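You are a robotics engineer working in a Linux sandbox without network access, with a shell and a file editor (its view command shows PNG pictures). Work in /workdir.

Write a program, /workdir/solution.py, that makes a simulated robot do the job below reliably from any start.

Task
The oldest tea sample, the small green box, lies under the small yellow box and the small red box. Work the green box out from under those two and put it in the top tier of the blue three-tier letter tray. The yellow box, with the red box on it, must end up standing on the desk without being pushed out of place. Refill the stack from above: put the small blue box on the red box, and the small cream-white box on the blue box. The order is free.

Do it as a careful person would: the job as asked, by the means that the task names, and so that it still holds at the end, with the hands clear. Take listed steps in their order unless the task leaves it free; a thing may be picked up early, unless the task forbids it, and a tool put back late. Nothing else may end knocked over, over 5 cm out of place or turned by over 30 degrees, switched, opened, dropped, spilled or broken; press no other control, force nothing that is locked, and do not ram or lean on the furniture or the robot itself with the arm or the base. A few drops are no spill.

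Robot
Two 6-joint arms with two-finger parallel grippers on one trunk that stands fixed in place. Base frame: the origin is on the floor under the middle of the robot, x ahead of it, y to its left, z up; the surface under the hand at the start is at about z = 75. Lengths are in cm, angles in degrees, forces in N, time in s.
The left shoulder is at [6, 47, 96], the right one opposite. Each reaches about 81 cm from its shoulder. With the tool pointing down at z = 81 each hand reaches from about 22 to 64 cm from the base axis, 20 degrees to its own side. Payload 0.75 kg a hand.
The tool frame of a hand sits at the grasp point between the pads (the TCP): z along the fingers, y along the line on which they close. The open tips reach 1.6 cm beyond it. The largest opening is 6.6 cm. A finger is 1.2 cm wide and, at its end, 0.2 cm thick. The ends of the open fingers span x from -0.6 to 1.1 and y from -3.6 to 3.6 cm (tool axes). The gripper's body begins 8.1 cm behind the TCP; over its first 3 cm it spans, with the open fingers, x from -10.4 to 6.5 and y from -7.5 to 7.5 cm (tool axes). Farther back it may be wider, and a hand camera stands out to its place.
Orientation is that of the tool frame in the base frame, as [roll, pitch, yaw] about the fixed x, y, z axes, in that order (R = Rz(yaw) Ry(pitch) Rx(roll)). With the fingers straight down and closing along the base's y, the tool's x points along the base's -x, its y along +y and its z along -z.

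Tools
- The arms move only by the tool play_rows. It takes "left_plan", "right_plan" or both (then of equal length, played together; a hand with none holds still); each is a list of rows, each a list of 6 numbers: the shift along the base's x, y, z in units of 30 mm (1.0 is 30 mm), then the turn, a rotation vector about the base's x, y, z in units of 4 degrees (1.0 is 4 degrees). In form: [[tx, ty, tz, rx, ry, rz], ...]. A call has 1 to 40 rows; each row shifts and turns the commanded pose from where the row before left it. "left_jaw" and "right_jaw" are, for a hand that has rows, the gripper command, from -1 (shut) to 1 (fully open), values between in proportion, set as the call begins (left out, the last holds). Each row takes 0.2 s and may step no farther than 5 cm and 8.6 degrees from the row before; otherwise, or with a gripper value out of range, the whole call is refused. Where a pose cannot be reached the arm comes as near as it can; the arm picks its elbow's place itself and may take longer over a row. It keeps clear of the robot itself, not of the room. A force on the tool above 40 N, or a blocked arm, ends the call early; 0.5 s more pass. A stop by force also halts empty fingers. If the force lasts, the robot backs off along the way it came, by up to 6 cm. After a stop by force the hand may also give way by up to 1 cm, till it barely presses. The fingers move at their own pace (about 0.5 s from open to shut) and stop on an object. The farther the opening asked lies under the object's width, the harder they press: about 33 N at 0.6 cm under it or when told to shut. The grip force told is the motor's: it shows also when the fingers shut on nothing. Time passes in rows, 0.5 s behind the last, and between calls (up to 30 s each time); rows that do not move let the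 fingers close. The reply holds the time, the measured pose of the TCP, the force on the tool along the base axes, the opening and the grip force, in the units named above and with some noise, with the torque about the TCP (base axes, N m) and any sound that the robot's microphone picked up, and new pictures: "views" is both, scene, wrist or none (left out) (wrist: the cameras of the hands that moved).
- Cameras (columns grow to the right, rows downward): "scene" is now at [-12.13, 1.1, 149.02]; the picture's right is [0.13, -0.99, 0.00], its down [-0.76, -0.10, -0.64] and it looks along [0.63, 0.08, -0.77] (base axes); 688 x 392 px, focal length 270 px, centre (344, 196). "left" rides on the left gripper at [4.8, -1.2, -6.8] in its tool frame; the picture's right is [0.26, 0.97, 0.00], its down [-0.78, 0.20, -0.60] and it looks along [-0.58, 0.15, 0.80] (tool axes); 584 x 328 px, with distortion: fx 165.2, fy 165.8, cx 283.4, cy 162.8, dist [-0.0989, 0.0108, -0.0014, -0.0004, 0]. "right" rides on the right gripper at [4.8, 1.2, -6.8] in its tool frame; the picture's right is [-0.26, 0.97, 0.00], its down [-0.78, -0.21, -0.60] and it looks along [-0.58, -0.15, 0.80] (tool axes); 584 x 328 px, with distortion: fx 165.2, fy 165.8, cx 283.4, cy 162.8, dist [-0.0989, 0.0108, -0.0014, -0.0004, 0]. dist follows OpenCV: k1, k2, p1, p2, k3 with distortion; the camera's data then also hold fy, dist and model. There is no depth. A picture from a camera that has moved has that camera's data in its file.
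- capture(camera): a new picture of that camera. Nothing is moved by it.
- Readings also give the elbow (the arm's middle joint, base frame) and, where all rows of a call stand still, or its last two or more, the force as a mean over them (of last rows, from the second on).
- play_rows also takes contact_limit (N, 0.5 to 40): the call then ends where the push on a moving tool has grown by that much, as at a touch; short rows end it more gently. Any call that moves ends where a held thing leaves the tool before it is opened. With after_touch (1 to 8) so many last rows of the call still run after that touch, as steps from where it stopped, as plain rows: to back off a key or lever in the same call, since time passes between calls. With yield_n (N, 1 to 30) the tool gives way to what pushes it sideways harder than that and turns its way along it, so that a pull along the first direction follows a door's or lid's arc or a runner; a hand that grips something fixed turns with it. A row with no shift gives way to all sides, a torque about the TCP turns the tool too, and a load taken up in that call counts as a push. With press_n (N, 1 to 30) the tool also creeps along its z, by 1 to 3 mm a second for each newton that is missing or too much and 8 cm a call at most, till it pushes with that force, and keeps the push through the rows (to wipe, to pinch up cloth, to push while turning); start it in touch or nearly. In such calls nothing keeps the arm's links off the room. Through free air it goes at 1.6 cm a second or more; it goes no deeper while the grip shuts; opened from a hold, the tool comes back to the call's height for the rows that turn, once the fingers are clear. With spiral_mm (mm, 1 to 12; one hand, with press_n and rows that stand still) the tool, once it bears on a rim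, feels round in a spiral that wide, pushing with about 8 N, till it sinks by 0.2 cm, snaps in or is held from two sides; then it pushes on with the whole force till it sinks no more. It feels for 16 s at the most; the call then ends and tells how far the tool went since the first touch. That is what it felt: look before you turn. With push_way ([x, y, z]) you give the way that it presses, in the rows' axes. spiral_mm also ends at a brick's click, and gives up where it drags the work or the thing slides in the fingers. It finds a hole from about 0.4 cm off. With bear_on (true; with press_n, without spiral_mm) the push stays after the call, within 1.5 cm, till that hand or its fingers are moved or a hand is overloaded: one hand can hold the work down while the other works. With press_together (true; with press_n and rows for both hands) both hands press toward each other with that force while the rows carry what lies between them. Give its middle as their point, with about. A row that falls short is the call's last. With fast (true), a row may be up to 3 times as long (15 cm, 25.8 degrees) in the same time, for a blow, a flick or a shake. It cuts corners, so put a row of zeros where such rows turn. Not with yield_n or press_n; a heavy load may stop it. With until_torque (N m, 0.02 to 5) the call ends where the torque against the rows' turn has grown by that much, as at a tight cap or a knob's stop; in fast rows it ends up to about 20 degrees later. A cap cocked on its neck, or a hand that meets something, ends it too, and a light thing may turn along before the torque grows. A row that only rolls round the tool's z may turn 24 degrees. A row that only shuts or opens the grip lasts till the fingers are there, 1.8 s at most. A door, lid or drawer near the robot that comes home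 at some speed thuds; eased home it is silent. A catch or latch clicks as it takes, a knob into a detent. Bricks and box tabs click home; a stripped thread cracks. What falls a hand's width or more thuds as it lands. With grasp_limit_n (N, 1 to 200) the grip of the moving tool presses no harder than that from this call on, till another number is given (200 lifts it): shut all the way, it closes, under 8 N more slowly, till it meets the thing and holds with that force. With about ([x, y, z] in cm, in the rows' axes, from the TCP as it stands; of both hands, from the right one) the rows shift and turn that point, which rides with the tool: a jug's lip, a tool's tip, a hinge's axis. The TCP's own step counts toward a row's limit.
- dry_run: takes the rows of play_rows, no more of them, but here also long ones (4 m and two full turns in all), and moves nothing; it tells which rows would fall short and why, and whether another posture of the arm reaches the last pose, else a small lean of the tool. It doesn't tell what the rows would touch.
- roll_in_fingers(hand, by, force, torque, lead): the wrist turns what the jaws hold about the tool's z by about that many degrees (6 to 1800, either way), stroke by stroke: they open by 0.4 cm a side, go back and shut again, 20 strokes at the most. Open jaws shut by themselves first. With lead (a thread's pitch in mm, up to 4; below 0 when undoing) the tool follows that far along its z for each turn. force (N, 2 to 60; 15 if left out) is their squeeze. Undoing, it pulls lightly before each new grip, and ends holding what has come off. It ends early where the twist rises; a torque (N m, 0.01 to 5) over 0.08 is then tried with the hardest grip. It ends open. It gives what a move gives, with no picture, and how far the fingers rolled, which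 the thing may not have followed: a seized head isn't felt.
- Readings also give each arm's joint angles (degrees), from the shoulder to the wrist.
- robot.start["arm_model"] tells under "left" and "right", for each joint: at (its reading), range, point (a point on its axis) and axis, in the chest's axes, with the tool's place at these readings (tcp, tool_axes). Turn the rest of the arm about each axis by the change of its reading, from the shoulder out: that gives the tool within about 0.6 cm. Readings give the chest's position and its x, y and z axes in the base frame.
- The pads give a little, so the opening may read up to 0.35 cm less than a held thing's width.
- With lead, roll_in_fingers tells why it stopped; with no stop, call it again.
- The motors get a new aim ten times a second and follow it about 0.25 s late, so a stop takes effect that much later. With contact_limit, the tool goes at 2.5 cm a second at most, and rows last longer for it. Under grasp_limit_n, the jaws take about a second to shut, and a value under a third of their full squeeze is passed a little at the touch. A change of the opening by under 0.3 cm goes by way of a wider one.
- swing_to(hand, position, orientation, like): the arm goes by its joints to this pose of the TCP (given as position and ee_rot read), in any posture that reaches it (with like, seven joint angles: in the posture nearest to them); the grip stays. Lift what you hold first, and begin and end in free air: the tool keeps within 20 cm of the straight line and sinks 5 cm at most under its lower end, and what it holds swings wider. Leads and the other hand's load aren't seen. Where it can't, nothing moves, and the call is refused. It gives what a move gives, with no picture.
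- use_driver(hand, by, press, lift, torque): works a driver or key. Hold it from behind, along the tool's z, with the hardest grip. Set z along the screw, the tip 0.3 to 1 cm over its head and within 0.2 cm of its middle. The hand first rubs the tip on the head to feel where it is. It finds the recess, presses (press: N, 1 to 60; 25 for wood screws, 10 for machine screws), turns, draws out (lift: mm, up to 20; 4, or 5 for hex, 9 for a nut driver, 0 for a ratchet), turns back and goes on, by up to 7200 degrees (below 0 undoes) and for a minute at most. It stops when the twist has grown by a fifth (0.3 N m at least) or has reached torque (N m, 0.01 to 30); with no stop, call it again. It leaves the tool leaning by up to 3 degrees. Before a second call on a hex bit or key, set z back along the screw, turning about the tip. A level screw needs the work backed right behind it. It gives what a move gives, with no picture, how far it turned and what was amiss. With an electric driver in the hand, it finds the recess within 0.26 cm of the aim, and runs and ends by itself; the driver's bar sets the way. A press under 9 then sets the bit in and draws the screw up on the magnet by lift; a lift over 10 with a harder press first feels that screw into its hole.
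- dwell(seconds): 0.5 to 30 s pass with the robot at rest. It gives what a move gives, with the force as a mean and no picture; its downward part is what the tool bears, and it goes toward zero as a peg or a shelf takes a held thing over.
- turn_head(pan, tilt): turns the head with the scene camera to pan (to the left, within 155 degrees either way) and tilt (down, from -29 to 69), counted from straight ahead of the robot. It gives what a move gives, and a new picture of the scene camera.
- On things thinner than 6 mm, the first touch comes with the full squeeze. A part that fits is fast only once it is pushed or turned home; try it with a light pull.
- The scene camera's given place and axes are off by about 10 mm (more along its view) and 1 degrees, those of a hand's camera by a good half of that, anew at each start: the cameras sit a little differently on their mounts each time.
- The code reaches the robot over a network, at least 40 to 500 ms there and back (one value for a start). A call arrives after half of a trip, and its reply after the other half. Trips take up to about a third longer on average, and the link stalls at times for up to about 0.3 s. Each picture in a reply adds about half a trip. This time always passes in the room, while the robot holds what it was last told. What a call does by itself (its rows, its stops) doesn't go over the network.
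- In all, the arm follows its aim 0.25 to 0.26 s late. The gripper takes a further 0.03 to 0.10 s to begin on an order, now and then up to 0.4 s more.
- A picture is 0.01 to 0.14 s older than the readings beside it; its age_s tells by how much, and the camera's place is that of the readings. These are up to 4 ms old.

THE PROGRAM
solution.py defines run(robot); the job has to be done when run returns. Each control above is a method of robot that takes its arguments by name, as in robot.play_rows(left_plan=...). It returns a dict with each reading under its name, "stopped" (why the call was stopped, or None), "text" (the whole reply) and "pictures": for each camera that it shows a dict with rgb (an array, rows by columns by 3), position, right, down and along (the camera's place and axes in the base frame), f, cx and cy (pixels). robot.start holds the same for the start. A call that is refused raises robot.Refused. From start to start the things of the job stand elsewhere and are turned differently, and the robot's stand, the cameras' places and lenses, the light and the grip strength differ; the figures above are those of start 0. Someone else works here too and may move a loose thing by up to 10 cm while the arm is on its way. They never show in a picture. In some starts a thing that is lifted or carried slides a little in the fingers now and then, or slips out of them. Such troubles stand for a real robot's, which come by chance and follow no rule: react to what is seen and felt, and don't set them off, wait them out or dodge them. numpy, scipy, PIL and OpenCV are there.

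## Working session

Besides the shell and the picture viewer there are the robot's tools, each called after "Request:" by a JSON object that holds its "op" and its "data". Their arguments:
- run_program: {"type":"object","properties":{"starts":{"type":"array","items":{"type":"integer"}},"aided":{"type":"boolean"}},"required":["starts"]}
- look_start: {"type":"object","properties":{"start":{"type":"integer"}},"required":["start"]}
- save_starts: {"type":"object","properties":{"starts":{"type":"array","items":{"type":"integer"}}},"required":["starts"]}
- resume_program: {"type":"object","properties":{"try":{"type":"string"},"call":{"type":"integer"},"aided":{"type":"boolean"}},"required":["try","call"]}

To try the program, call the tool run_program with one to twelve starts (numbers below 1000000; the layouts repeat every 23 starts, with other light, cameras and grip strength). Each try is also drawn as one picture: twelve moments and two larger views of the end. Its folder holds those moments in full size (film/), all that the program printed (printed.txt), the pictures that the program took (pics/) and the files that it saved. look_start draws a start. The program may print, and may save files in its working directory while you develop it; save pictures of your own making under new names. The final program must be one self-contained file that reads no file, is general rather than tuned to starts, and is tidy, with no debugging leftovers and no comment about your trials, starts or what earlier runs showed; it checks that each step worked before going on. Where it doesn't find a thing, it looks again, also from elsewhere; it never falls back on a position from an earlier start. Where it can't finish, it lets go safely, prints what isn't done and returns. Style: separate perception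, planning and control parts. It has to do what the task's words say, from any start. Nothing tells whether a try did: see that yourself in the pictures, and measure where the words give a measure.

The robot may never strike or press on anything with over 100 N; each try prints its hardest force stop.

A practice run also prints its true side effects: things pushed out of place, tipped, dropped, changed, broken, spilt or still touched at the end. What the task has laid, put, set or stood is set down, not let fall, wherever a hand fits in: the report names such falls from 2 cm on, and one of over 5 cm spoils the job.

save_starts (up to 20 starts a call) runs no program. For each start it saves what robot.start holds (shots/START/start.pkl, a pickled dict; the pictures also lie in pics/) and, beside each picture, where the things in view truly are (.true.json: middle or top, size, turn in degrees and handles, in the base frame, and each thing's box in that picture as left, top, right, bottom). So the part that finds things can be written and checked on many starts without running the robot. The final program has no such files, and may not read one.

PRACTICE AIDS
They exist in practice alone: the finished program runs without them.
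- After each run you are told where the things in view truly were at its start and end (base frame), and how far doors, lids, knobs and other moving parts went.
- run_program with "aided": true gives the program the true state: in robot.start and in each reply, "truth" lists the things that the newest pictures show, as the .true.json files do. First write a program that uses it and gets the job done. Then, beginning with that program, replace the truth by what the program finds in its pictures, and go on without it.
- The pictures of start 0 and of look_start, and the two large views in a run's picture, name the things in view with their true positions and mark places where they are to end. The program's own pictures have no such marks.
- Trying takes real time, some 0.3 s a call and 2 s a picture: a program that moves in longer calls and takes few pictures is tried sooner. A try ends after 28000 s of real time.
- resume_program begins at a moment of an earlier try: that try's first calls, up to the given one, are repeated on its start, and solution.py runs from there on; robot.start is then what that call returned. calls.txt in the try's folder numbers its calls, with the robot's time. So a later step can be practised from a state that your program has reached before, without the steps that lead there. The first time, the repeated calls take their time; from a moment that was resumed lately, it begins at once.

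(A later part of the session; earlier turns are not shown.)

```bash
cd /workdir && cat src/c_planning.py
```

```text
# ======================================================================================
# Planning
# ======================================================================================

SHOULDER = {"left": np.array([6.0, 47.0, 96.0]), "right": np.array([6.0, -47.0, 96.0])}
UPPER_ARM, FOREARM, HAND_LENGTH = 30.6, 30.0, 20.0
FOREARM_RADIUS = 3.0
LONGEST_REACH = 59.6        # from shoulder to wrist
LOWEST_ELBOW = 101.3        # the shoulder's joint ends there
TOO_DEAR = 9.0              # a plan that costs more is not carried out


def tool(position, azimuth, tilt):
    """A hand's pose: fingers down, then swung forward by tilt towards the azimuth."""
    return frame(position, rot([0, 0, azimuth]) @ rot([0, 180 - tilt, 0]))


def hand_points(opening):
    """Points on a hand's surface, in the tool frame."""
    depths = np.linspace(FINGER[0, 0], TIP, 13)
    x0, x1, y0, y1 = (np.interp(depths, FINGER[:, 0], column) for column in FINGER.T[1:])
    fingers = [np.c_[x, side * (opening / 2 + y), depths]
               for side in (-1, 1) for x in (x0, (x0 + x1) / 2, x1) for y in (y0, y1)]
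    return np.vstack(fingers + [apply(part.pose, shell(part.parts[0][1])) for part in HOUSINGS])


SHOVING_GAP = 2.5
HAND_POINTS, SHOVING_POINTS = hand_points(OPEN), hand_points(SHOVING_GAP)


def clearance(poses, points, obstacles):
    """For each pose, the least distance between the points that ride on it and the obstacles."""
    poses = np.asarray(poses)
    placed = points @ np.swapaxes(poses[..., :3, :3], -1, -2) + poses[..., None, :3, 3]
    return np.min([thing.distance(placed).min(-1) for thing in obstacles], axis=0)


def room_cost(room, wanted=2.5, least=0.6):
    """Nothing where there is ample room, more as it gets tight, and steeply more below the least."""
    return np.maximum(wanted - room, 0) ** 2 + 40 * np.maximum(least - room, 0)


def varied(places, costs, apart, count):
    """The indices of so many of the cheapest places, with some reluctance to name neighbours."""
    chosen = []
    for _ in range(count):
        chosen.append(costs.argmin())
        costs = costs + 3 * (np.linalg.norm(places - places[chosen[-1]], axis=1) < apart)
    return chosen


class Limb:
    """An arm as the planner knows it: its reach, and how its hand lies off its readings."""

    def __init__(self, side):
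        self.side = side
        self.error = np.zeros(6)    # a shift in the base frame, a turn in the tool frame

    def as_read(self, poses):
        """The readings at which the hand would truly have these poses."""
        poses = np.array(poses)
        poses[..., :3, 3] -= self.error[:3]
        poses[..., :3, :3] = poses[..., :3, :3] @ rot(-self.error[3:])
        return poses

    def linkage(self, reads):
        """For these readings: the level axis on which shoulder and elbow turn, the elbow, the wrist."""
        shoulder = SHOULDER[self.side]
        out = reads[..., :3, 3] - HAND_LENGTH * reads[..., :3, 2] - shoulder
        span = np.linalg.norm(out, axis=-1, keepdims=True)
        axis = unit(np.cross(UP, out))
        along = np.minimum((span ** 2 + UPPER_ARM ** 2 - FOREARM ** 2) / (2 * span), UPPER_ARM)
        elbow = (along * out + np.sqrt(UPPER_ARM ** 2 - along ** 2) * np.cross(out, axis)) / span
        return axis, shoulder + elbow, shoulder + out

    def posture(self, poses):
        """For each pose: the reach to spare (cm; negative also near a joint's stop) and the bend
        of the wrist (degrees; a nearly straight wrist is ill controlled)."""
        reads = self.as_read(poses)
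        axis, elbow, wrist = self.linkage(reads)
        span = np.linalg.norm(wrist - SHOULDER[self.side], axis=1)
        forearm = unit(wrist - elbow)
        turn = np.stack([np.cross(axis, forearm), axis, forearm], 1) @ reads[:, :3, :3]
        bend = np.degrees(np.arccos(np.clip(turn[:, 2, 2], -1, 1)))
        roll = np.degrees(np.arctan2(turn[:, 1, 2], turn[:, 0, 2]))
        spin = np.degrees(np.arctan2(turn[:, 2, 1], -turn[:, 2, 0]))
        joints = np.min([118 - bend, 130 - abs(roll), 165 - abs(spin)], axis=0) / 5
        return np.min([LONGEST_REACH - span, span - 22, elbow[:, 2] - LOWEST_ELBOW, joints], axis=0), bend

    def forearm_room(self, poses, obstacles):
        """For each pose, the least distance between the forearm and the obstacles."""
        _, elbow, wrist = self.linkage(self.as_read(poses))
        points = np.linspace(elbow, wrist, 12)
        return np.min([thing.distance(points).min(0) for thing in obstacles], axis=0) - FOREARM_RADIUS

    def cost(self, poses):
        """For each pose, how awkward it is for the arm."""
        spare, bend = self.posture(poses)
        return (0.5 * room_cost(spare, 1.8, 0) + (np.maximum(5 - spare, 0) / 5) ** 2
                + (np.maximum(30 - bend, 0) / 9) ** 2)

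    def sweep(self, start, end, dip, pace):
        """Poses from start to end, turning the way round that keeps the wrist off its stop.

        Halfway, the fingers point lower by the dip."""
        yaws = []
        for pose in (start, end):
            out = pose[:3, 3] - HAND_LENGTH * pose[:3, 2] - SHOULDER[self.side]
            azimuth = np.degrees(np.arctan2(out[1], out[0]))
            yaws.append(azimuth + wrap(heading(pose) - azimuth))
        turn = yaws[1] - yaws[0]
        step = difference(start, stepped(end, [0, 0, 0, 0, 0, -turn]))
        angle = np.hypot(np.linalg.norm(step[3:]) + np.pi * dip, turn) + np.linalg.norm(step[3:]) / 2
        count = int(max(np.linalg.norm(step[:3]), angle / 2) / pace) + 1
        return [stepped(stepped(start, step * share), [0, 0, 0, 0, 0, turn * share])
                @ frame(rotation=rot([0, dip * np.sin(np.pi * share), 0]))
                for share in np.arange(1, count + 1) / count]

    def route(self, start, goal, points, obstacles, pace):
        """Poses from start to goal: up or back, across and down, no farther out than clear passage
        needs. They keep off a straight wrist, through which the arm would come out twisted."""
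        best = np.inf, None
        rises = (0, 3, 6, 10, 15)
        for way in sorted(itertools.product((0, 6), rises, rises, (0, 15, 30)), key=sum):
            if best[0] < 0.03 * sum(way):
                break
            first, last = offset(start, way[0], 0, way[1]), offset(goal, 0, 0, way[2])
            across = self.sweep(first, last, way[3], pace)
            spare, bend = self.posture([first] * any(way[:2]) + across)
            cost = 0.03 * sum(way) + 4 * max(0, -spare.min()) + (max(0, 24 - bend.min()) / 6) ** 2
            if cost < best[0]:
                cost += room_cost(min(clearance([first] + across, points, obstacles).min(),
                                      self.forearm_room(across, obstacles).min()), 3.5)
            if cost < best[0] and not (way[0] and self.scrapes(start, first, points, obstacles)):
                best = cost, between(start, first, pace) + across + between(last, goal, pace)
        return best[1]

    @staticmethod
    def scrapes(start, end, points, obstacles):
        """Whether the straight way leads the hand closer to anything that it is close to."""
        path = [start] + between(start, end, 1.0)
        rooms = np.array([clearance(path, points, [thing]) for thing in obstacles])
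        return (rooms.min(1) < np.minimum(rooms[:, 0] - 0.05, 2)).any()


@dataclass
class Goal:
    """Where a box may be set down: its poses on a base (None for the desk), and their costs."""
    base: str
    poses: np.ndarray
    hovers: np.ndarray      # the box's pose just before each set-down
    costs: np.ndarray

    def origin(self, world):
        return world[self.base].pose if self.base else np.eye(4)


def on_box(base):
    """On top of a box, in line with it as far as the arm allows."""
    turns = np.array([0, -8, 8, -16, 16, -24, 24])
    poses = np.array([level((0, 0, 2 * BOX[2]), flip + turn) for flip in (0, 180) for turn in turns])
    return Goal(base, poses, frame(3.5 * UP) @ poses, np.tile(np.abs(turns) / 8, 2))


def in_tray():
    """On the floor of the top tier. Far out, the box may touch down with its far edge first."""
    options = []
    for yaw, pitch in itertools.product(range(0, 360, 10), (0, 4, 8, 12)):
        flat = level((0, 0, TOP_FLOOR + BOX[2]), yaw)
        pose = flat @ tipped(pitch)
        corners = np.vstack([tea_box("green", either).corners()[:, :2] for either in (flat, pose)])
        for place in itertools.product(range(-7, 8), range(-10, 11), [0]):
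            room = (TIER[:2] - 0.4 - np.abs(corners + place[:2])).min()
            if room > 1.2:
                options.append((shifted(pose, place), shifted(flat, place + (TOP_RIM - TOP_FLOOR + 2) * UP),
                                room_cost(room) + (pitch / 10) ** 2))
    return Goal("tray", *map(np.array, zip(*options)))


def on_desk(world, colour, keep_free):
    """On a free part of the desk, from which the box is easily taken up again, also from the front.

    One that has swung in the fingers may touch down on an edge, and settle from there."""
    middle = np.array([35.0, world["tray"].place[1] - 12.5, DESK + BOX[2]])
    ways = np.array(list(itertools.product(range(-8, 13, 2), range(-2, 23, 2), (-20, 0, 25), (0, 180))))
    poses = np.array([level(middle + (x, y, 0), flip + turn - 10) for x, y, turn, flip in ways])
    obstacles = world.obstacles(colour) + keep_free
    hands = [level(pose[:3, 3], wrap(heading(pose), 180)) @ tool((-1, 0, 0.7), 0, 50) for pose in poses]
    costs = (room_cost(clearance(poses, BOX_POINTS, obstacles), 6.0, 2.5) / 4
             + np.minimum(room_cost(clearance(hands, HAND_POINTS, obstacles), 2.0, 1.2), 3)
             + np.linalg.norm(ways[:, :3] / (12, 12, 40), axis=1))
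    pitches = range(-48, 49, 12)
    poses = np.vstack([poses @ tipped(pitch) for pitch in pitches])
    return Goal(None, poses, frame(3.5 * UP) @ poses, np.hstack([costs + abs(pitch) / 6 for pitch in pitches]))


def plan_set_down(limb, grip, goal, world, colour, limit=TOO_DEAR, most=1200):
    """The cheapest of the goal's poses for a box with that pose in the hand: its cost and index.

    At most so many poses are tried, and none that is sure to cost more than the limit."""
    hands, hovers = (goal.origin(world) @ poses @ inverse(grip) for poses in (goal.poses, goal.hovers))
    bounds = goal.costs + np.maximum(limb.cost(hands), limb.cost(hovers))
    obstacles = [DESKTOP] + world.obstacles(colour, None if goal.base == "tray" else goal.base)
    order = np.argsort(bounds)[:most]
    best = np.inf, None
    for chunk in (order[first:first + 60] for first in range(0, len(order), 60)):
        if bounds[chunk[0]] > min(best[0] - 0.15, limit) and best[1] is not None:
            break
        costs = bounds[chunk] + room_cost(clearance(hands[chunk], HAND_POINTS, obstacles), wanted=2.2)
        if costs.min() < best[0]:
            best = costs.min(), chunk[costs.argmin()]
    return best


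@dataclass
class Grasp:
    """A way to take a box by its long sides, from one end (flip 0) or from the other (180)."""
    flip: float
    tilt: float
    back: float     # of the TCP from the box's middle, towards the hand
    up: float
    lean: float     # of the way in

    def pose(self, box, distance=0.0):
        """The hand's pose that far out on its way in."""
        out = distance * rot([0, -self.lean, 0])[:, 2]
        return box.pose @ level((0, 0, 0), self.flip) @ tool(out + (-self.back, 0, self.up), 0, self.tilt)

    def grip(self):
        """The box's pose in the hand."""
        return inverse(tool((-self.back, 0, self.up), 0, self.tilt))

    def entry(self, top=BOX[2]):
        """How far out the fingertips stand just clear of that height over the box's middle."""
        lowest = apply(inverse(self.grip()), HAND_POINTS)[:, 2].min()
        return (top + 0.8 - lowest) / np.cos(np.radians(self.lean))


def grasps(limbs, world, colour, failed=()):
    """The ways to take a box, each as cost, limb and grasp; the cheapest first.

    Grasps that are turned like one of the failed poses of a hand cost more."""
    box, obstacles = world[colour], world.obstacles(colour)
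    options = []
    levers, heights = (-1.4, -0.7, 0, 0.8, 1.6), (0.7, 1.4)
    for flip, tilt, lever, up in itertools.product((0, 180), range(-20, 51, 10), levers, heights):
        grasp = Grasp(flip, tilt, lever + PINCH[2] * np.sin(np.radians(tilt)), up, tilt / 2)
        path = [grasp.pose(box, distance) for distance in (0, 3, 7)]
        own = (room_cost(clearance(path, HAND_POINTS, obstacles).min(), least=0.9) + ((tilt - 35) / 40) ** 2
               + 0.5 * lever ** 2 + 0.3 * (up - 0.7)
               + sum(np.linalg.norm(difference(pose, path[0])[3:]) < 15 for pose in failed))
        options += [(own + limb.cost(path).max() + room_cost(limb.forearm_room(path, obstacles).min()), limb, grasp)
                    for limb in limbs]
    return sorted(options, key=lambda option: option[0])


def plan_grasp(limbs, world, colour, goal, failed=()):
    """The cheapest way to take a box so that it can be set down at the goal: cost, limb, grasp."""
    best, set_downs = (TOO_DEAR, None, None), {}
    for cost, limb, grasp in grasps(limbs, world, colour, failed):
        if cost > best[0] - 0.1:
            break
        key = limb.side, grasp.tilt, grasp.back, grasp.up
        if key not in set_downs:
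            set_downs[key] = plan_set_down(limb, grasp.grip(), goal, world, colour)[0]
        if cost + set_downs[key] < best[0]:
            best = cost + set_downs[key], limb, grasp
    return best


def plan_stroke(limbs, box, shift, obstacles):
    """The cheapest way to slide a box by that shift: cost, limb, the hand's pose with its tips on the box."""
    options = []
    for azimuth, tilt in itertools.product(range(0, 360, 15), (0, 15, 30, 45)):
        hand = tool(box.place + BOX[2] * UP - unit(shift), azimuth, tilt) @ frame((0, 0, -TIP))
        path = [shifted(hand, way) for way in (5 * UP, 0, shift / 2, shift)]
        room = clearance(path, SHOVING_POINTS, obstacles).min()
        options += [(room_cost(min(room, limb.forearm_room(path, obstacles).min())) + limb.cost(path).max()
                     + (tilt / 30) ** 2 + abs(hand[:3, 1] @ unit(shift)), limb, hand) for limb in limbs]
    return min(options, key=lambda option: option[0])


def plan_shove(limbs, world, colour, lane=()):
    """How to slide a box that is hemmed in, or in a lane that must be free, to where it can be taken.

    Returns the limb, the hand's pose with its tips on the box, and the shift; None if there is no way."""
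    box, obstacles = world[colour], world.obstacles(colour)
    shifts = np.array([length * rot([0, 0, azimuth])[:, 0]
                       for length in (3, 4.5, 6, 8, 10, 13) for azimuth in range(0, 360, 15)])
    paths = np.array([[shifted(box.pose, share * shift) for share in np.linspace(0, 1, 8)] for shift in shifts])
    rooms = clearance(paths, BOX_POINTS, obstacles)
    costs = 0.3 * np.linalg.norm(shifts, axis=1) + 0.1 * np.maximum(7 - rooms[:, -1], 0) ** 2
    costs[rooms.min(1) < min(rooms[0, 0] - 0.1, 1.5)] = np.inf
    costs[paths[:, -1, 1, 3] < min(world["tray"].place[1] - TIER[1], box.place[1] - 0.1)] = np.inf
    if len(lane):
        costs += [room_cost(box.at(pose).distance(lane).min(), 3.0, 2.0) for pose in paths[:, -1]]
    best = 4 * TOO_DEAR, None
    for index in dict.fromkeys(varied(shifts, costs, 2.5, 18)):
        if costs[index] > best[0] - 3:
            continue
        cost, limb, hand = plan_stroke(limbs, box, shifts[index], obstacles)
        if cost < TOO_DEAR:
            taking = grasps(limbs, world.having(box.at(paths[index, -1])), colour)[0][0]
            cost += costs[index] + min(taking, 2 * TOO_DEAR)
            if cost < best[0]:
                best = cost, (limb, hand, shifts[index])
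    return best[1]


def plan_vantages(limb, pose, nearest, points, obstacles, merit):
    """Three poses about the given one, at least so far behind it, from which a hand may look; the best first."""
    backs, sides, rises, dips = nearest + np.arange(0, 19, 3), (-10, -6, 0, 6, 10), (0, 3), (0, 20)
    ways = np.array(list(itertools.product(backs, sides, rises, dips)))
    poses = np.array([offset(pose, *way[:3]) @ frame(rotation=rot([0, way[3], 0])) for way in ways])
    ways = ways / (1, 1, 1, 2)
    room = np.minimum(clearance(poses, points, obstacles), limb.forearm_room(poses, obstacles))
    costs = (limb.cost(poses) + room_cost(room, 2.5, 1.0) + 0.1 * np.linalg.norm(ways, axis=1)
             + 0.2 * np.maximum(-10 - poses[:, 1, 3], 0) - [merit(pose) for pose in poses])
    return poses[varied(ways, costs, 5, 3)]
```

```bash
cd /workdir && cat src/d_control.py
```

```text
# ======================================================================================
# Control
# ======================================================================================

ROW = np.repeat([3.0, 4.0], 3)      # what 1.0 in a row stands for
STILL = [0.0] * 6
SOFTNESS = np.array([0.39, 0.2])    # degrees by which shoulder and elbow trail their aim for each N m
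SQUEEZE = 15.0                      # N; the fingers' full force can crush a box


class Trouble(Exception):
    """A step did not work out."""


class Slipped(Trouble):
    """What a hand held has left it."""

    def __init__(self, arm):
        super().__init__(f"the {arm.held.colour} box slipped out of the {arm.side} hand")
        self.arm = arm


class Arm(Limb):
    """One arm. Its poses are true ones, as far as its camera has told them from its readings."""

    def __init__(self, robot, side):
        super().__init__(side)
        self.robot = robot
        self.partner = None
        self.note(robot.start)
        self.view = View(robot.start["pictures"][side])     # its camera's latest picture
        self.mount = inverse(self.read) @ self.view.stated
        self.calibrated = False
        self.doubt = spread(0.7, 3.0)
        self.load = []      # the box in the fingers and any that stands on it, in the tool frame

    def note(self, reply):
        turn = Rotation.from_euler("xyz", reply[self.side + "_ee_rot"], degrees=True)
        self.read = frame(reply[self.side + "_position"], turn.as_matrix())
        self.opening = reply[self.side + "_width"]
        self.twisted = reply[self.side + "_joint angles"][5] < -10      # the wrist is bent the wrong way
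        self.force = np.array(reply.get(self.side + "_mean force", reply[self.side + "_wrist_force"]))

    @property
    def pose(self):
        return frame(self.read[:3, 3] + self.error[:3], self.read[:3, :3] @ rot(self.error[3:]))

    @property
    def held(self):
        return self.load[0] if self.load else None

    @property
    def gripping(self):
        return 2 * BOX[1] - 0.7 < self.opening < 2 * BOX[1] + 0.25

    @property
    def bite(self):
        """How far the fingertips reach in over the sides of the held box."""
        return -self.held.distance(TIP * UP)

    def holding_at(self, pose):
        """The hand's pose that gives the held box this pose."""
        return pose @ inverse(self.held.pose)

    def load_at(self, height):
        """The pose in which the held box would stand on that level, straight below the hand."""
        pose = self.pose @ self.held.pose
        return level((*pose[:2, 3], height + BOX[2]), heading(pose))

    def parts(self):
        return hand_parts(self.pose, self.opening) + [box.moved(self.pose) for box in self.load]

    def points(self):
        """Points on the hand and its load, also where that would be if it slid down on the way."""
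        return np.vstack([HAND_POINTS] + [apply(box.pose, BOX_POINTS - slide * UP)
                                          for box in self.load for slide in (0, 2)])

    def miss(self, target):
        """How far the hand is from the target: distance and angle."""
        step = difference(self.pose, target)
        return np.linalg.norm(step[:3]), np.linalg.norm(step[3:])

    # ---- its camera

    def snap(self):
        self.view = View(self.send([STILL] * 2, views="wrist")["pictures"][self.side])

    def camera(self):
        return Guess(self.pose @ self.mount, self.doubt, self.pose[:3, 3])

    def correct(self, motion, doubt):
        """Takes in what a picture has told of the hand's true pose."""
        pose = motion @ self.pose
        self.error = np.r_[pose[:3, 3] - self.read[:3, 3], rotvec(self.read[:3, :3].T @ pose[:3, :3])]
        self.doubt = np.maximum(doubt, spread(0.1, 0.4))

    # ---- friction: shoulder and elbow stay put till their aim leads them by enough

    def angles(self, read):
        axis, elbow, wrist = self.linkage(read)
        links = np.array([elbow - SHOULDER[self.side], wrist - elbow])
        upper, fore = np.degrees(np.arctan2(links @ np.cross(axis, UP), links[:, 2]))
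        return np.array([upper, fore - upper])

    def lead(self):
        """How far the aims of shoulder and elbow now lead them, as their torques tell."""
        axis, elbow, wrist = self.linkage(self.read)
        return -SOFTNESS * (np.cross(wrist - [SHOULDER[self.side], elbow], self.force) @ axis) / 100

    def lead_needed(self, read, turn):
        """The lead at which shoulder and elbow turn on that way."""
        reach = np.linalg.norm((self.linkage(read)[2] - SHOULDER[self.side])[:2])
        return SOFTNESS * np.where(turn > 0, (0.6 + 0.03 * reach, 1.4), (-0.8 - 0.06 * reach, -1.9))

    def aim(self, read, lead):
        """The command that leads the joints by so much; never one that would stretch the arm straight."""
        axis, elbow, _ = self.linkage(read)
        shoulder, elbow = (twist(np.r_[0, 0, 0, angle * axis], pivot)
                           for angle, pivot in zip(lead, (SHOULDER[self.side], elbow)))
        aim = shoulder @ elbow @ read
        out = self.linkage(aim)[2] - SHOULDER[self.side]
        return shifted(aim, unit(out) * min(0, LONGEST_REACH + 0.4 - np.linalg.norm(out)))

    # ---- moving

    def order(self, control, **arguments):
        """Gives the robot an order, and takes in its reply."""
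        try:
            reply = control(**arguments)
        except self.robot.Refused as refusal:
            raise Trouble(f"the {self.side} arm refused a move: {refusal}") from None
        for arm in (self, self.partner):
            arm.note(reply)
        for arm in (self, self.partner):
            if arm.load and not arm.gripping:
                raise Slipped(arm)
        return reply

    def send(self, rows, **options):
        return self.order(self.robot.play_rows, **{self.side + "_plan": rows}, **options)

    def swing(self, pose):
        """Goes to the pose by the joints, into a posture like the one that the arm began with."""
        angles = Rotation.from_matrix(pose[:3, :3]).as_euler("xyz", degrees=True)
        self.doubt = spread(0.7, 3.0)
        self.order(self.robot.swing_to, hand=self.side, position=pose[:3, 3].tolist(), orientation=angles.tolist(),
                   like=list(self.robot.start[self.side + "_joint angles"]))

    def follow(self, aims, **options):
        """Plays the steps between the aims; returns whether they were stopped early."""
        rows = [(difference(*pair) / ROW).tolist() for pair in itertools.pairwise(aims)] + [STILL] * 2
        for first in range(0, len(rows), 40):
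            reply = self.send(rows[first:first + 40], **options)
            if reply["stopped"] or "out of reach" in reply["text"]:
                self.send([STILL] * 3)
                return True
        return False

    def play(self, poses):
        """Moves through the poses, counting from where the hand is and making up for friction.

        Returns whether it was stopped early."""
        path, lead = [self.read] + list(self.as_read(poses)), self.lead()
        aims = [self.aim(self.read, lead)]
        for before, after in itertools.pairwise(path):
            turn = self.angles(after) - self.angles(before)
            last, lead = lead, np.where(np.abs(turn) > 0.06, self.lead_needed(after, turn), lead)
            if np.abs(lead - last).max() > 0.4:
                aims.append(self.aim(before, lead))
            aims.append(self.aim(after, lead))
            step = difference(before, after)
            growth = spread(0.02, 0.07) * (np.linalg.norm(step[:3]) + np.linalg.norm(step[3:]) / 2)
            self.doubt = np.minimum(self.doubt + growth, spread(0.7, 3.0))
        return self.follow(aims)

    def move(self, target, pace=2.0, within=0.3, tries=3):
        """Moves straight to the target and makes up what the soft joints leave short."""
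        stops = 0
        for _ in range(tries):
            stops += self.play(between(self.pose, target, pace))
            distance, angle = self.miss(target)
            if stops > 1 or (distance < within and angle < 6 * within):
                return

    def feel_to(self, target, within=0.25):
        """Moves to the target in stages so short that the soft joints can't press hard on anything.

        Returns False where something holds the hand back."""
        stages = between(self.pose, target, 1.9)
        for stage in stages:
            self.move(stage, pace=0.6, within=within if stage is stages[-1] else 0.45, tries=2)
            if self.miss(stage)[0] > 0.75:
                self.move(stage, pace=0.6, tries=1)
            if self.miss(stage)[0] > 0.75:
                return False
        return True

    def touch_down(self, target):
        """Sinks a little past the target, till something bears the hand, and stops pressing on it.

        Returns whether anything does."""
        for depth in (0.4, 0.9, 1.4, 1.9):
            self.move(shifted(target, -depth * UP), pace=0.4, tries=1)
            short = self.pose[2, 3] - target[2, 3] + depth
            if 0.25 < short < depth + 1.8:
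                self.follow([self.read, shifted(self.read, short * UP)])
                return True
        return False

    def slide(self, shift, force):
        """Sinks onto the level surface just below, and moves over it while pressing down on it."""
        path = [self.read] * 9 + between(self.read, shifted(self.read, shift), 0.4)
        self.follow(path, press_n=force, push_way=[0, 0, -1])

    def set_jaw(self, opening):
        self.send([STILL] * 6, grasp_limit_n=SQUEEZE, **{self.side + "_jaw": 2 * opening / OPEN - 1})
```

```bash
cd /workdir && head -260 src/e_task.py
```

```text
# ======================================================================================
# The job
# ======================================================================================

# What each box is to stand on in the end, in the order of work; None is the stack's place on the desk.
BASES = {"green": "tray", "yellow": None, "red": "yellow", "blue": "red", "white": "blue"}
# How far a box of the stack may stand off its place, and be turned.
TOLERANCES = {"yellow": (1.1, 12), "red": (0.8, 12), "blue": (1.5, 30), "white": (1.5, 30)}
PARKED = {"left": tool((32, 31, 107), 0, 0), "right": tool((30, -33, 107), 0, 0)}
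LOOKOUTS = [("right", tool((34, -9, 101), 0, -5)), ("right", tool((36, -16, 99), 50, 15)),
            ("right", tool((25, 3, 99), 0, 45)), ("right", tool((50, -7, 108), 25, 45)),
            ("left", tool((34, 8, 103), -40, 15))]
HOLD = Grasp(0, -10, -0.5, 1.7, 0)      # of the yellow box, from above, astride the red one
PULL = Grasp(0, 50, 2.5, 1.7, 4)        # of the green box, from the front
EASE = np.array([3.8, 0, 2.0])          # how far the upper boxes are eased off the green one
# The green box's way out from under them, first along the desk and then up: shift and yaw.
WAY_OUT = [level((0, 0, 0.35), 0), level((0, 3, 0.35), 4), level((0, 7.8, 0.35), 14)]
WAY_UP = [level((-0.3, 8.3, 4.8), 17), level((-8.5, 10, 10), 22)]
LEAST_BITE = 1.3        # with less, the yellow box is not held safely for long
MOST_STEPS, MOST_TROUBLES = 70, 20


class Job:
    def __init__(self, robot):
        self.robot = robot
        self.arms = self.holder, self.puller = [Arm(robot, side) for side in HANDS]
        self.holder.partner, self.puller.partner = self.puller, self.holder
        self.world = World()
        for pile in (("green", "yellow", "red"), ("blue",), ("white",)):
            self.world.add_pile(pile, frame((0, 0, DESK + BOX[2])), (1.0, 5.0))
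        self.world.add(letter_tray(frame((0, 0, DESK))))
        self.world.lost = set(self.world.things)
        self.home = None        # the pose of the stack's lowest box
        self.home_error = None  # how the left hand lay off its readings when it first took the yellow box
        self.done = set()       # boxes that were seen to stand where they belong
        self.checked = False    # whether all was looked over since the last box was set down
        self.detoured = set()   # boxes that were set aside to be taken better
        self.set_downs = 0      # how often it was tried to put down the box that was taken last
        self.failed_grasps = {colour: [] for colour in BASES}

    # ---- looking

    def look(self, arm, *sought):
        """Updates the hand, its load and the world from the hand's camera; returns what was seen."""
        arm.snap()
        if arm.load:
            arm.view.mask_hand(arm.mount, arm.opening)
            arm.load = refit_load(arm.view, arm.mount, arm.load)
        arm.view.mask_hand(arm.mount, arm.opening, arm.load)
        seen, motion, doubt = self.world.observe(arm.view, arm.camera(), arm.partner.parts(), sought)
        arm.correct(motion, doubt)
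        return set(seen)

    def overlook(self, *sought):
        """Updates the world from the head's camera; returns what was seen."""
        view = View(self.robot.turn_head(pan=0, tilt=52)["pictures"]["scene"])
        camera = Guess(view.stated, spread(1.0, 1.0), view.stated[:3, 3])
        return set(self.world.observe(view, camera, self.holder.parts() + self.puller.parts(), sought)[0])

    def sight(self, arm, colour):
        """Looks at a box that must be where it is believed to be."""
        if colour not in self.look(arm):
            self.world.lost.update(self.world.group_of(colour))
            raise Trouble(f"the {colour} box is not seen where it was")

    def looks_at(self, arm, colours, pose, nearest=-6):
        """Looks at these things from one vantage about the pose after another, yielding what is seen."""
        def merit(hand):
            return min(self.world.visibility(arm.view, hand @ arm.mount, colour) for colour in colours)

        arm.view.mask_hand(arm.mount, arm.opening, arm.load)
        for vantage in plan_vantages(arm, pose, nearest, arm.points(), self.obstacles(arm), merit):
            self.travel(arm, vantage)
            yield self.look(arm)

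    def calibrate(self, arm):
        """Finds the camera's true place on the hand; against another background if need be."""
        mount = calibrate(arm.view, arm.mount, arm.opening)
        if mount is None:
            arm.move(stepped(arm.pose, [1, 2 * np.sign(arm.pose[1, 3]), 0, 0, 0, 15]), tries=1)
            arm.snap()
            raise Trouble(f"the {arm.side} camera does not show its fingertips clearly")
        arm.mount, arm.calibrated = mount, True

    def search(self, colours):
        """Looks for these things with the head's camera, and then closer with the hands'."""
        world, unsure, sought = self.world, set(colours), self.world.lost.intersection(colours)
        for arm in self.arms:
            if not arm.load:
                self.park(arm)
        far_off = {colour for colour in unsure - sought if world.under(colour) == "tray"} | {"tray"}
        unseen = unsure - self.overlook(*sought)
        for side, lookout in LOOKOUTS:
            arm = self.arms[HANDS.index(side)]
            if arm.load or not unseen | (unsure - far_off):
                continue
            if not arm.partner.load:
                self.park(arm.partner)
            if clearance([lookout], HAND_POINTS, self.obstacles(arm))[0] > 2:
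                self.travel(arm, lookout)
                seen = self.look(arm, *(sought & unsure))
                unseen, unsure = unseen - seen, unsure - seen
        if unseen:
            world.lost |= unseen
            for colour in sorted(unseen) if self.home is not None else ():
                world.single_out(colour)
            raise Trouble("not found: " + ", ".join(sorted(unseen)))
        if self.home is None:
            self.home = level(world["green"].place, wrap(heading(world["green"].pose), 180))
            world.fixed.append(CLUTTER.moved(frame(self.home[:3, 3])))
        self.done = {colour for colour in BASES.keys() & world.things.keys()
                     if self.stands_right(colour, 2 if colour in self.done else 1)}

    def stands_right(self, colour, leniency=1):
        """Whether the box, as last seen, stands where it belongs."""
        base = BASES[colour]
        if self.world.under(colour) != base or base == "tray":
            return self.world.under(colour) == base
        distance, angle = TOLERANCES[colour]
        off = inverse(self.world[base].pose if base else self.home) @ self.world[colour].pose
        return np.linalg.norm(off[:2, 3]) < distance * leniency and abs(wrap(heading(off), 180)) < angle

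    def lies_clear(self, green):
        """Whether the green box lies off the stack's place, and off its way out from there."""
        off = inverse(self.home) @ green.pose
        on_its_way = abs(off[0, 3]) < 2.5 and 0 < off[1, 3] < 11.5 and abs(wrap(heading(off) - 15, 180)) < 30
        return not on_its_way and clearance([self.home], BOX_POINTS, [green])[0] > 0.5

    def check(self):
        self.search(self.world.things)
        self.checked = True

    # ---- moving

    def obstacles(self, arm):
        return [DESKTOP] + self.world.obstacles() + arm.partner.parts()

    def travel(self, arm, goal):
        """Takes the hand to about that pose, round or over what is in the way."""
        for _ in range(3):
            stopped = arm.play(arm.route(arm.pose, goal, arm.points(), self.obstacles(arm), 3.0))
            if arm.twisted:
                break
            if arm.miss(goal)[0] < (2 if stopped else 4):
                return
        raise Trouble(f"the {arm.side} arm did not get through")

    def untwist(self, arm):
        """Lifts the hand well clear of everything, and brings the arm back into its usual posture."""
        arm.move(frame((*np.minimum(arm.pose[:2, 3], (32, np.inf)), 114), arm.pose[:3, :3]), tries=1)
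        arm.swing(shifted(PARKED[arm.side], 5 * UP))

    def park(self, arm):
        if arm.miss(PARKED[arm.side])[0] > 4:
            self.travel(arm, PARKED[arm.side])

    def withdraw(self, arm):
        """Opens the hand and lifts it from around whatever stands between its fingers."""
        if arm.opening < OPEN - 0.2:
            arm.set_jaw(OPEN)
        for _ in range(3):
            arm.move(offset(arm.pose, 0.3, 0, 3.5), pace=1.0, tries=1)

    def line_up(self, arm, colour, grasp, entry):
        """Comes in towards a grasp, looking as it goes, and ends in line with the box."""
        world = self.world
        arm.move(grasp.pose(world[colour], entry + 5.5), within=0.6)
        self.look(arm)
        for before, distance in itertools.pairwise(entry + np.array([5.5, 2.3, 0, 0, 0])):
            aside, turned = arm.miss(grasp.pose(world[colour], before))
            if aside > 5 or turned > 25:
                raise Trouble(f"the {colour} box stands otherwise than it seemed to")
            if aside > 1:
                arm.move(grasp.pose(world[colour], before), tries=1)
            arm.move(grasp.pose(world[colour], distance), within=0.12 if distance == entry else 0.6)
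            self.sight(arm, world.group_of(colour)[-1])
            off = inverse(grasp.pose(world[colour], distance)) @ arm.pose
            if distance == entry and abs(off[1, 3]) < 0.12 and np.linalg.norm(rotvec(off[:3, :3])) < 2:
                return
        if arm.miss(grasp.pose(world[colour], entry))[0] > 1:
            raise Trouble(f"the {arm.side} hand does not come in line with the {colour} box")

    def take(self, arm, colour, grasp):
        """Lines up with the box, slides the fingers down both its sides, and shuts them.

        Returns the pose in which the box was last seen to stand."""
        world = self.world
        pile = [colour] + world.above(colour)
        entry = grasp.entry((2 * len(pile) - 1) * BOX[2])
        self.line_up(arm, colour, grasp, entry)
        box = world[colour]
        if arm.feel_to(grasp.pose(box)):
            arm.set_jaw(0)
        if not arm.gripping:
            arm.set_jaw(OPEN)
            arm.move(grasp.pose(box, entry + 3), pace=1.0, tries=2)
            world[world.group_of(colour)[0]].doubt = (1.0, 8.0)
            raise Trouble(f"the fingers did not get round the {colour} box")
        # The fingers have centred and squared the box; its depth and pitch are as they were.
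        grip = inverse(arm.pose) @ box.pose @ level((0, 0, 0), grasp.flip)
        pitch = rotvec(grip[:3, :3] @ grasp.grip()[:3, :3].T)[1]
        grip = frame(grip[:3, 3] * (1, 0, 1), rot([0, pitch, 0]) @ grasp.grip()[:3, :3])
        into_hand = grip @ inverse(box.pose @ level((0, 0, 0), grasp.flip))
        arm.load = [world.remove(member).moved(into_hand) for member in pile]
        arm.load[0] = arm.held.at(grip)
        self.done.difference_update(pile)
        self.set_downs = 0
        return box.pose

    def release(self, arm, pose, doubt):
        """Counts the hand's load as standing on its own again, at about that pose."""
        self.world.add_pile([box.colour for box in arm.load], pose, doubt)
        arm.load, self.checked = [], False

    def lower(self, arm, rest):
        """Lowers the held box till it is borne at that pose, and lets go of it."""
        above, target = arm.pose, arm.holding_at(rest)
        if not (arm.feel_to(shifted(target, UP), within=0.2) and arm.touch_down(target)):
            # Till a picture tells better, the box counts as having slid by as much as the hand fell short.
            short = arm.pose[2, 3] - target[2, 3]
            if short < 3:
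                arm.load = [box.moved(frame(-np.clip(short, -1, 1.5) * arm.pose[2, :3])) for box in arm.load]
            arm.move(above, pace=1.0, tries=2)
            raise Trouble(f"the {arm.held.colour} box did not touch down where it should")
        pitch = np.degrees(np.arcsin(-rest[2, 0]))
        self.release(arm, rest @ inverse(tipped(pitch)), (0.5 + abs(pitch) / 40, 3.0 + abs(pitch) / 5))
        arm.set_jaw(OPEN)

    def inspect(self, arm, colour):
        """Makes sure that a box which was just set down, and any on it, stands where it belongs."""
        world = self.world
        pile = [colour] + world.above(colour)
        wanted = {*pile, BASES[colour]} - {None, "tray"}
        for seen in self.looks_at(arm, wanted, arm.pose):
            if wanted <= seen:
                world.fit_singly(arm.view, arm.camera(), pile, arm.partner.parts())
                world.regroup()
                self.done.update(filter(self.stands_right, pile))
                if self.done.issuperset(pile):
                    return
        world.lost.update(world.group_of(colour))
        raise Trouble(f"the {colour} box is not seen where it was set down")

    def lose_load(self, arm):
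        """Notes that the hand's load has fallen, most likely straight down."""
        colours = [box.colour for box in arm.load]
        self.release(arm, arm.load_at(self.world.landing(apply(arm.pose, arm.held.place))), (1.5, 10.0))
        self.world.lost.update(colours)
        other = arm.partner
        if other.load and apply(other.pose, other.held.place)[2] < DESK + BOX[2] + 1:
            self.lose_load(other)

    # ---- the steps

    def face_front(self, colour):
        """A box looks the same from both ends: takes the end towards the robot as its back."""
        box = self.world[colour]
        self.world.things[colour] = box.at(level(box.place, wrap(heading(box.pose), 180)))
```

```bash
cd /workdir && tail -n +261 src/e_task.py; cat dev_tail.py; cat shows.py
```

```text
        return self.world[colour]

    def stand_by(self):
        """Brings the right hand in front of the stack, and has it take its bearings there."""
        pose = PULL.pose(self.face_front("green"), 8) @ frame((0, 0, -6))
        if self.puller.miss(pose)[0] > 3:
            self.travel(self.puller, pose)
            self.look(self.puller)

    def ease(self):
        """Takes the yellow box, with the red one on it, and holds it just clear of what it stood on."""
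        world, holder, puller = self.world, self.holder, self.puller
        yellow, green = self.face_front("yellow"), self.face_front("green")
        on_green = world.under("yellow") == "green"
        if on_green:
            hands = green.pose @ np.array(WAY_OUT + WAY_UP) @ inverse(PULL.grip())
            lane = np.vstack([apply(hand, HAND_POINTS) for hand in hands])
            for colour in ("blue", "white"):
                if world[colour].distance(lane).min() < 1.2:
                    return self.shove(colour, lane)
            self.stand_by()
        else:
            self.park(puller)
        self.travel(holder, HOLD.pose(yellow, HOLD.entry(3 * BOX[2]) + 5.5))
        stood = self.take(holder, "yellow", HOLD)
        if self.home_error is None:
            self.home, self.home_error = level((*stood[:2, 3], DESK + BOX[2]), heading(stood)), holder.error
        holder.move(shifted(holder.pose, EASE * UP), pace=0.5, within=0.25, tries=2)

    def refuge(self):
        """Where the held yellow box can be set down at once: on the desk below it, else on the green box."""
        below = self.holder.load_at(DESK)
        if clearance([below], BOX_POINTS, self.world.obstacles())[0] > 0.5:
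            return below
        if not self.puller.load and np.linalg.norm(self.world["green"].place - self.home[:3, 3]) < 1.5:
            return shifted(self.face_front("green").pose, 2 * BOX[2] * UP)
        return None

    def mind_hold(self):
        """Looks at the held yellow box. If it has slid in the fingers, it is set down to be taken anew."""
        holder = self.holder
        self.look(holder)
        if holder.bite < LEAST_BITE and (rest := self.refuge()) is not None:
            hover = holder.holding_at(shifted(rest, 2 * UP))
            holder.move(shifted(holder.pose, max(hover[2, 3] - holder.pose[2, 3], 0) * UP), pace=0.7, tries=1)
            holder.move(hover, pace=0.7, tries=2)
            self.lower(holder, rest)
            self.withdraw(holder)
            self.done.add("red")
            raise Trouble("the yellow box slid in the fingers")

    def pull(self):
        """Slides the green box out sideways from under the held ones, and lifts it."""
        holder, puller = self.holder, self.puller
        aloft = self.home @ frame(2 * BOX[2] * UP + EASE)
        for _ in range(4):
            self.mind_hold()
            if holder.miss(holder.holding_at(aloft))[0] < 0.6:
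                break
            holder.move(holder.holding_at(aloft), pace=0.7, within=0.2)
        self.stand_by()
        self.take(puller, "green", PULL)
        stood = puller.pose @ puller.held.pose
        out = (inverse(self.home) @ stood)[1, 3]
        origin = stood if out < 1.5 else self.home
        last = stood
        for station in [station for station in WAY_OUT if station[1, 3] > out - 1.5] + WAY_UP:
            puller.move(puller.holding_at(origin @ station), pace=0.7, within=0.3)
            if puller.miss(puller.holding_at(origin @ station))[0] > 1.2:
                puller.move(puller.holding_at(last), pace=0.7)
                self.release(puller, last, (1.0, 5.0))
                raise Trouble("the green box does not come free")
            if station[2, 3] < 1:
                last = origin @ station @ frame(-station[2, 3] * UP)

    def restore(self):
        """Sets the yellow box, with the red one on it, down where the stack stood."""
        holder = self.holder
        self.mind_hold()
        holder.error = self.home_error
        hover = holder.holding_at(shifted(self.home, 3 * UP))
        if holder.miss(hover)[0] > 6:
            self.travel(holder, hover)
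        holder.move(hover, pace=0.7, tries=2)
        self.lower(holder, self.home)
        self.withdraw(holder)
        self.inspect(holder, "yellow")

    def shove(self, colour, lane=()):
        """Slides a box over the desk with the fingertips on its top."""
        world = self.world
        plan = plan_shove(self.arms, world, colour, lane)
        if plan is None:
            world.lost.add(colour)
            raise Trouble(f"there is no way to get at the {colour} box")
        arm, hand, shift = plan
        hand = inverse(world[colour].pose) @ hand
        self.park(arm.partner)
        self.travel(arm, shifted(world[colour].pose @ hand, 7 * UP))
        arm.set_jaw(SHOVING_GAP)
        for height in (7, 3):
            arm.move(shifted(world[colour].pose @ hand, height * UP))
            self.sight(arm, colour)
        arm.move(shifted(world[colour].pose @ hand, 1.3 * UP), pace=0.5, tries=1)
        start = arm.pose
        arm.slide(shift, 3)
        went = difference(start, arm.pose)[:3] * (1, 1, 0)
        world.things[colour] = tea_box(colour, shifted(world[colour].pose, went), (1.5, 10.0))
        arm.move(shifted(arm.pose, 7 * UP), tries=1)
        arm.set_jaw(OPEN)
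        self.sight(arm, colour)

    def goal_of(self, colour):
        return in_tray() if BASES[colour] == "tray" else on_box(BASES[colour])

    def aside(self, colour):
        return on_desk(self.world, colour, [tea_box("yellow", self.home)])

    def transfer(self, colour, goal):
        """Takes a box to the goal. One that is awkward to take is first moved to a better place."""
        world, failed = self.world, self.failed_grasps[colour]
        world.single_out(colour)
        cost, arm, grasp = plan_grasp(self.arms, world, colour, goal, failed)
        if arm is None or (cost > 5 and colour not in self.detoured):
            aside = self.aside(colour)
            detour = plan_grasp(self.arms, world, colour, aside, failed)
            if arm is None or detour[0] < cost - 3:
                (cost, arm, grasp), goal = detour, aside
                self.detoured.add(colour)
        if arm is None:
            return self.shove(colour)
        self.park(arm.partner)
        failed.append(grasp.pose(world[colour]))
        self.travel(arm, grasp.pose(world[colour], grasp.entry() + 5.5))
        self.take(arm, colour, grasp)
        failed.pop()
        arm.move(shifted(arm.pose, 4 * UP), pace=1.0, tries=1)
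        self.put(arm, goal)

    def put(self, arm, goal):
        """Carries the held box to the goal, lines it up there by sight, and sets it down."""
        world, colour = self.world, arm.held.colour

        def plan():
            cost, index = plan_set_down(arm, arm.held.pose, goal, world, colour, np.inf, 6000)
            if cost - goal.costs[index] > TOO_DEAR + 4:
                raise Trouble(f"the {arm.side} hand can't set the {colour} box down there")
            goal.costs[index] -= 0.5    # a plan once made is kept to, if it can be
            return goal.origin(world) @ goal.poses[index], arm.holding_at(goal.origin(world) @ goal.hovers[index])

        self.set_downs += 1
        if not arm.partner.load:
            self.park(arm.partner)
        for nearest in {"tray": (13, 5), None: ()}.get(goal.base, (-6,)):
            if not any(goal.base in seen for seen in self.looks_at(arm, [goal.base], plan()[1], nearest)):
                world.lost.update(world.group_of(goal.base))
                raise Trouble(f"the place for the {colour} box is not seen where it was")
        if goal.base is None:
            self.travel(arm, plan()[1])
        for _ in range(3):
            arm.move(plan()[1], within=0.4, tries=2)
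            self.look(arm)
            rest, hover = plan()
            if np.less(arm.miss(hover), (1.5, 6)).all():
                break
        self.lower(arm, rest)
        arm.move(hover, pace=1.0, tries=2)
        if goal.base == BASES[colour]:
            self.inspect(arm, colour)

    def deliver(self, arm):
        """Puts the held box in its own place; if that has failed twice, on the desk, to be taken anew."""
        colour = arm.held.colour
        ready = BASES[colour] in (self.done | {"tray"}) - self.world.lost
        self.put(arm, self.goal_of(colour) if ready and self.set_downs < 2 else self.aside(colour))

    # ---- the order of work

    def next_step(self):
        """What is to be done next, going by what is known now; None when all is done."""
        world, holder, puller = self.world, self.holder, self.puller
        for arm in self.arms:
            if not arm.calibrated:
                return partial(self.calibrate, arm)
            if not arm.load and arm.opening < OPEN - 0.2:
                return partial(self.withdraw, arm)
            if arm.twisted:
                return partial(self.untwist, arm)
        if holder.load and holder.held.colour == "yellow":
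            if "green" in world.lost:
                return partial(self.search, ["green"])
            return self.restore if puller.load or self.lies_clear(world["green"]) else self.pull
        for arm in self.arms:
            if arm.load:
                return partial(self.deliver, arm)
        if world.lost:
            return partial(self.search, world.things if self.home is None else world.lost)
        world.regroup()
        waiting = [colour for colour in BASES if colour not in self.done]
        if not waiting:
            return None if self.checked else self.check
        if world.group_of("green") == ["green"]:
            waiting.sort(key=lambda colour: colour == "green")      # it is taken up more easily once the desk is clear
        pile = [waiting[0]] + world.above(waiting[0])
        if "yellow" in pile and set(world.above("yellow")) <= {"red"} & self.done:
            return self.ease
        return partial(self.transfer, pile[-1], self.aside(pile[-1]) if pile[1:] else self.goal_of(pile[0]))

    def attempt(self, step):
        """Takes one step; returns whether it went well."""
        try:
            step()
            return True
        except Trouble as trouble:
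            print(trouble)
            if isinstance(trouble, Slipped):
                self.lose_load(trouble.arm)
            return False

    def let_go(self, arm):
        """Sets the hand's load down on whatever is below it, and opens the hand."""
        if arm.load:
            below = arm.holding_at(self.home if arm.held.colour == "yellow" else arm.load_at(DESK))
            arm.move(shifted(below, (arm.pose[2, 3] - below[2, 3]) * UP), pace=0.7)
            arm.feel_to(below)
            self.release(arm, arm.pose @ arm.held.pose, (1.0, 5.0))
            self.withdraw(arm)

    def work(self):
        troubles = 0
        for _ in range(MOST_STEPS):
            if troubles >= MOST_TROUBLES or (step := self.next_step()) is None:
                break
            troubles += not self.attempt(step)
        for action, arm in itertools.product((self.let_go, self.park), self.arms):
            self.attempt(partial(action, arm))
        for colour, base in BASES.items():
            if colour not in self.done - self.world.lost:
                print(f"Not done: the {colour} box does not stand on the {base or 'desk'}.")


def run(robot):
    Job(robot).work()


# ---- development logging
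import pickle, time, traceback
np.set_printoptions(precision=2, suppress=True, linewidth=220)
LOG = []; CALLS = []
import builtins
def print(*a):
    with open('trace.txt', 'a') as f: builtins.print(*a, file=f)
    if not str(a[0]).startswith(('  ', 'LOOK', '>')): builtins.print(*a)
def _desc(P):
    return '(%.2f %.2f %.2f az%.1f t%.1f)' % (*P[:3, 3], heading(P), np.degrees(np.arcsin(-P[2, 0])))
class _Robot:
    def __init__(s, robot):
        s.robot, s.start, s.Refused, s.n, s.last = robot, robot.start, robot.Refused, 0, robot.start
    def __getattr__(s, name):
        def call(**kw):
            s.n += 1; s.last = getattr(s.robot, name)(**kw)
            for k, v in s.last.items():
                if v and (k in ('stopped', 'heard') or 'out of reach' in k): print('  !! #%d' % s.n, k[:12], str(v)[:170])
            CALLS.append((name, kw, {k: v for k, v in s.last.items() if k not in ('pictures',)}))
            return s.last
        return call
_why = ['']
_play = Arm.play
def _play2(self, poses):
    try:
        return _play(self, poses)
    finally:
        r = self.robot.last; d = difference(poses[-1], self.pose)
        print('  #%d t%.0f %s n%d to %s miss %s %s F%s w%.2f %s %s' % (self.robot.n, r['time_s'], self.side[0], len(poses), _desc(poses[-1]), d[:3], d[3:].round(1), self.force.round(0), self.opening, "", _why[0])); _why[0] = ''
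Arm.play = _play2
_jaw = Arm.set_jaw
def _jaw2(self, opening):
    p = self.pose; _jaw(self, opening)
    print('  #%d jaw %s %.1f -> w%.2f moved %s F%s' % (self.robot.n, self.side[0], opening, self.opening, difference(p, self.pose), self.force.round(0)), self.robot.last[self.side + '_gripper_force'])
Arm.set_jaw = _jaw2
_init = View.__init__
def _init2(self, picture):
    _init(self, picture); self.picture = picture
View.__init__ = _init2
_observe = World.observe
def _observe2(self, view, camera, blockers=(), sought=()):
    import copy
    before = copy.deepcopy(self); t0 = time.process_time()
    out = _observe(self, view, camera, blockers, sought)
    LOG.append(dict(picture=view.picture, camera=camera, blockers=blockers, sought=sought, before=before, after=copy.deepcopy(self), motion=out[1], seen=list(out[0]), depth=view.free_depth.astype('f2'), n=_JOB[0].robot.n,
                    held=[b.moved(out[1] @ a.pose) for a in _JOB[0].arms for b in a.load if np.allclose(a.pose[:3, 3], camera.pivot)], hand=[(a.pose, a.mount, a.opening) for a in _JOB[0].arms if np.allclose(a.pose[:3, 3], camera.pivot)]))
    print('LOOK %d #%d' % (len(LOG) - 1, _JOB[0].robot.n), difference(frame(camera.pivot), out[1] @ frame(camera.pivot)), ' '.join('%s[s%.2f n%d %.1f %.1f %.0f]' % (g[0], out[0][g[0]].support, out[0][g[0]].seen, *self[g[0]].place[:2], heading(self[g[0]].pose)) for g in self.groups if g[0] in out[0]), 'cpu %.1f' % (time.process_time() - t0))
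    return out
World.observe = _observe2
_singly = World.fit_singly
def _singly2(self, view, camera, colours, hands):
    _singly(self, view, camera, colours, hands)
    if 'yellow' in colours: builtins.print('pair', *[(self[c].place - _JOB[0].home[:3, 3])[:2] for c in colours])
    print('   singly', *[(c, self[c].place[:2], round(heading(self[c].pose))) for c in colours])
World.fit_singly = _singly2
_refit = refit_load
def refit_load(view, mount, boxes):
    out = _refit(view, mount, boxes)
    print('   held', boxes[0].colour, None if out is boxes else difference(boxes[0].pose, out[0].pose))
    return out
def _trace(cls, name):
    f = getattr(cls, name)
    def g(self, *a, **k):
        print('>', name, *[x.side if isinstance(x, Arm) else x if isinstance(x, (str, Grasp)) else '' for x in a])
        try:
            return f(self, *a, **k)
        except Trouble as t:
            if not hasattr(t, 'told'): print('> TROUBLE', name, t); t.told = 1
            raise
    setattr(cls, name, g)
for _n in [n for n, f in vars(Job).items() if callable(f) and n not in ('__init__', 'hands', 'look', 'overlook', 'travel', 'park', 'sight', 'next_step', 'obstacles', 'stands_right', 'refuge', 'mind_hold', 'lies_clear', 'face_front', 'attempt', 'goal_of', 'aside', 'release', 'line_up', 'looks_at', 'let_go') and not isinstance(f, staticmethod)]:
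    _trace(Job, _n)
_JOB = []
_jinit = Job.__init__
def _jinit2(self, robot):
    _JOB[:] = [self]; _jinit(self, robot)
Job.__init__ = _jinit2
_run = run
def _plain(x):
    if isinstance(x, World): return ('World', {k: _plain(v) for k, v in x.things.items()}, x.groups, x.lost)
    if isinstance(x, Thing): return ('Thing', type(x).__name__, x.colour, x.pose, x.parts, x.doubt)
    if isinstance(x, Guess): return ('Guess', x.pose, x.sigma, x.pivot)
    if isinstance(x, list): return [_plain(v) for v in x]
    return x
def run(robot):
    LOG.clear(); CALLS[:] = [('start', {}, {k: v for k, v in robot.start.items() if k != 'pictures'})]
    try:
        _run(_Robot(robot))
    except Exception:
        print('  ', traceback.format_exc()); print('CRASH', traceback.format_exc().strip().splitlines()[-1])
    finally:
        import gzip
        pickle.dump(CALLS, open('calls.pkl', 'wb'))
        pickle.dump([{k: _plain(v) for k, v in e.items()} for e in LOG], gzip.open('looks.pkl.gz', 'wb', 1))
from show import *
ims=[]
for a in sys.argv[1:]:
    run,ks=a.split(':'); L=load(run)
    for k in map(int,ks.split(',')): ims.append(overlay(L[k],L[k]['after'],L[k]['motion'],L[k]['seen'],f'{run[4:]} {k} #{L[k]["n"]}'))
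sheet(ims,'view/s.png',3 if len(ims)>4 else 2)
```

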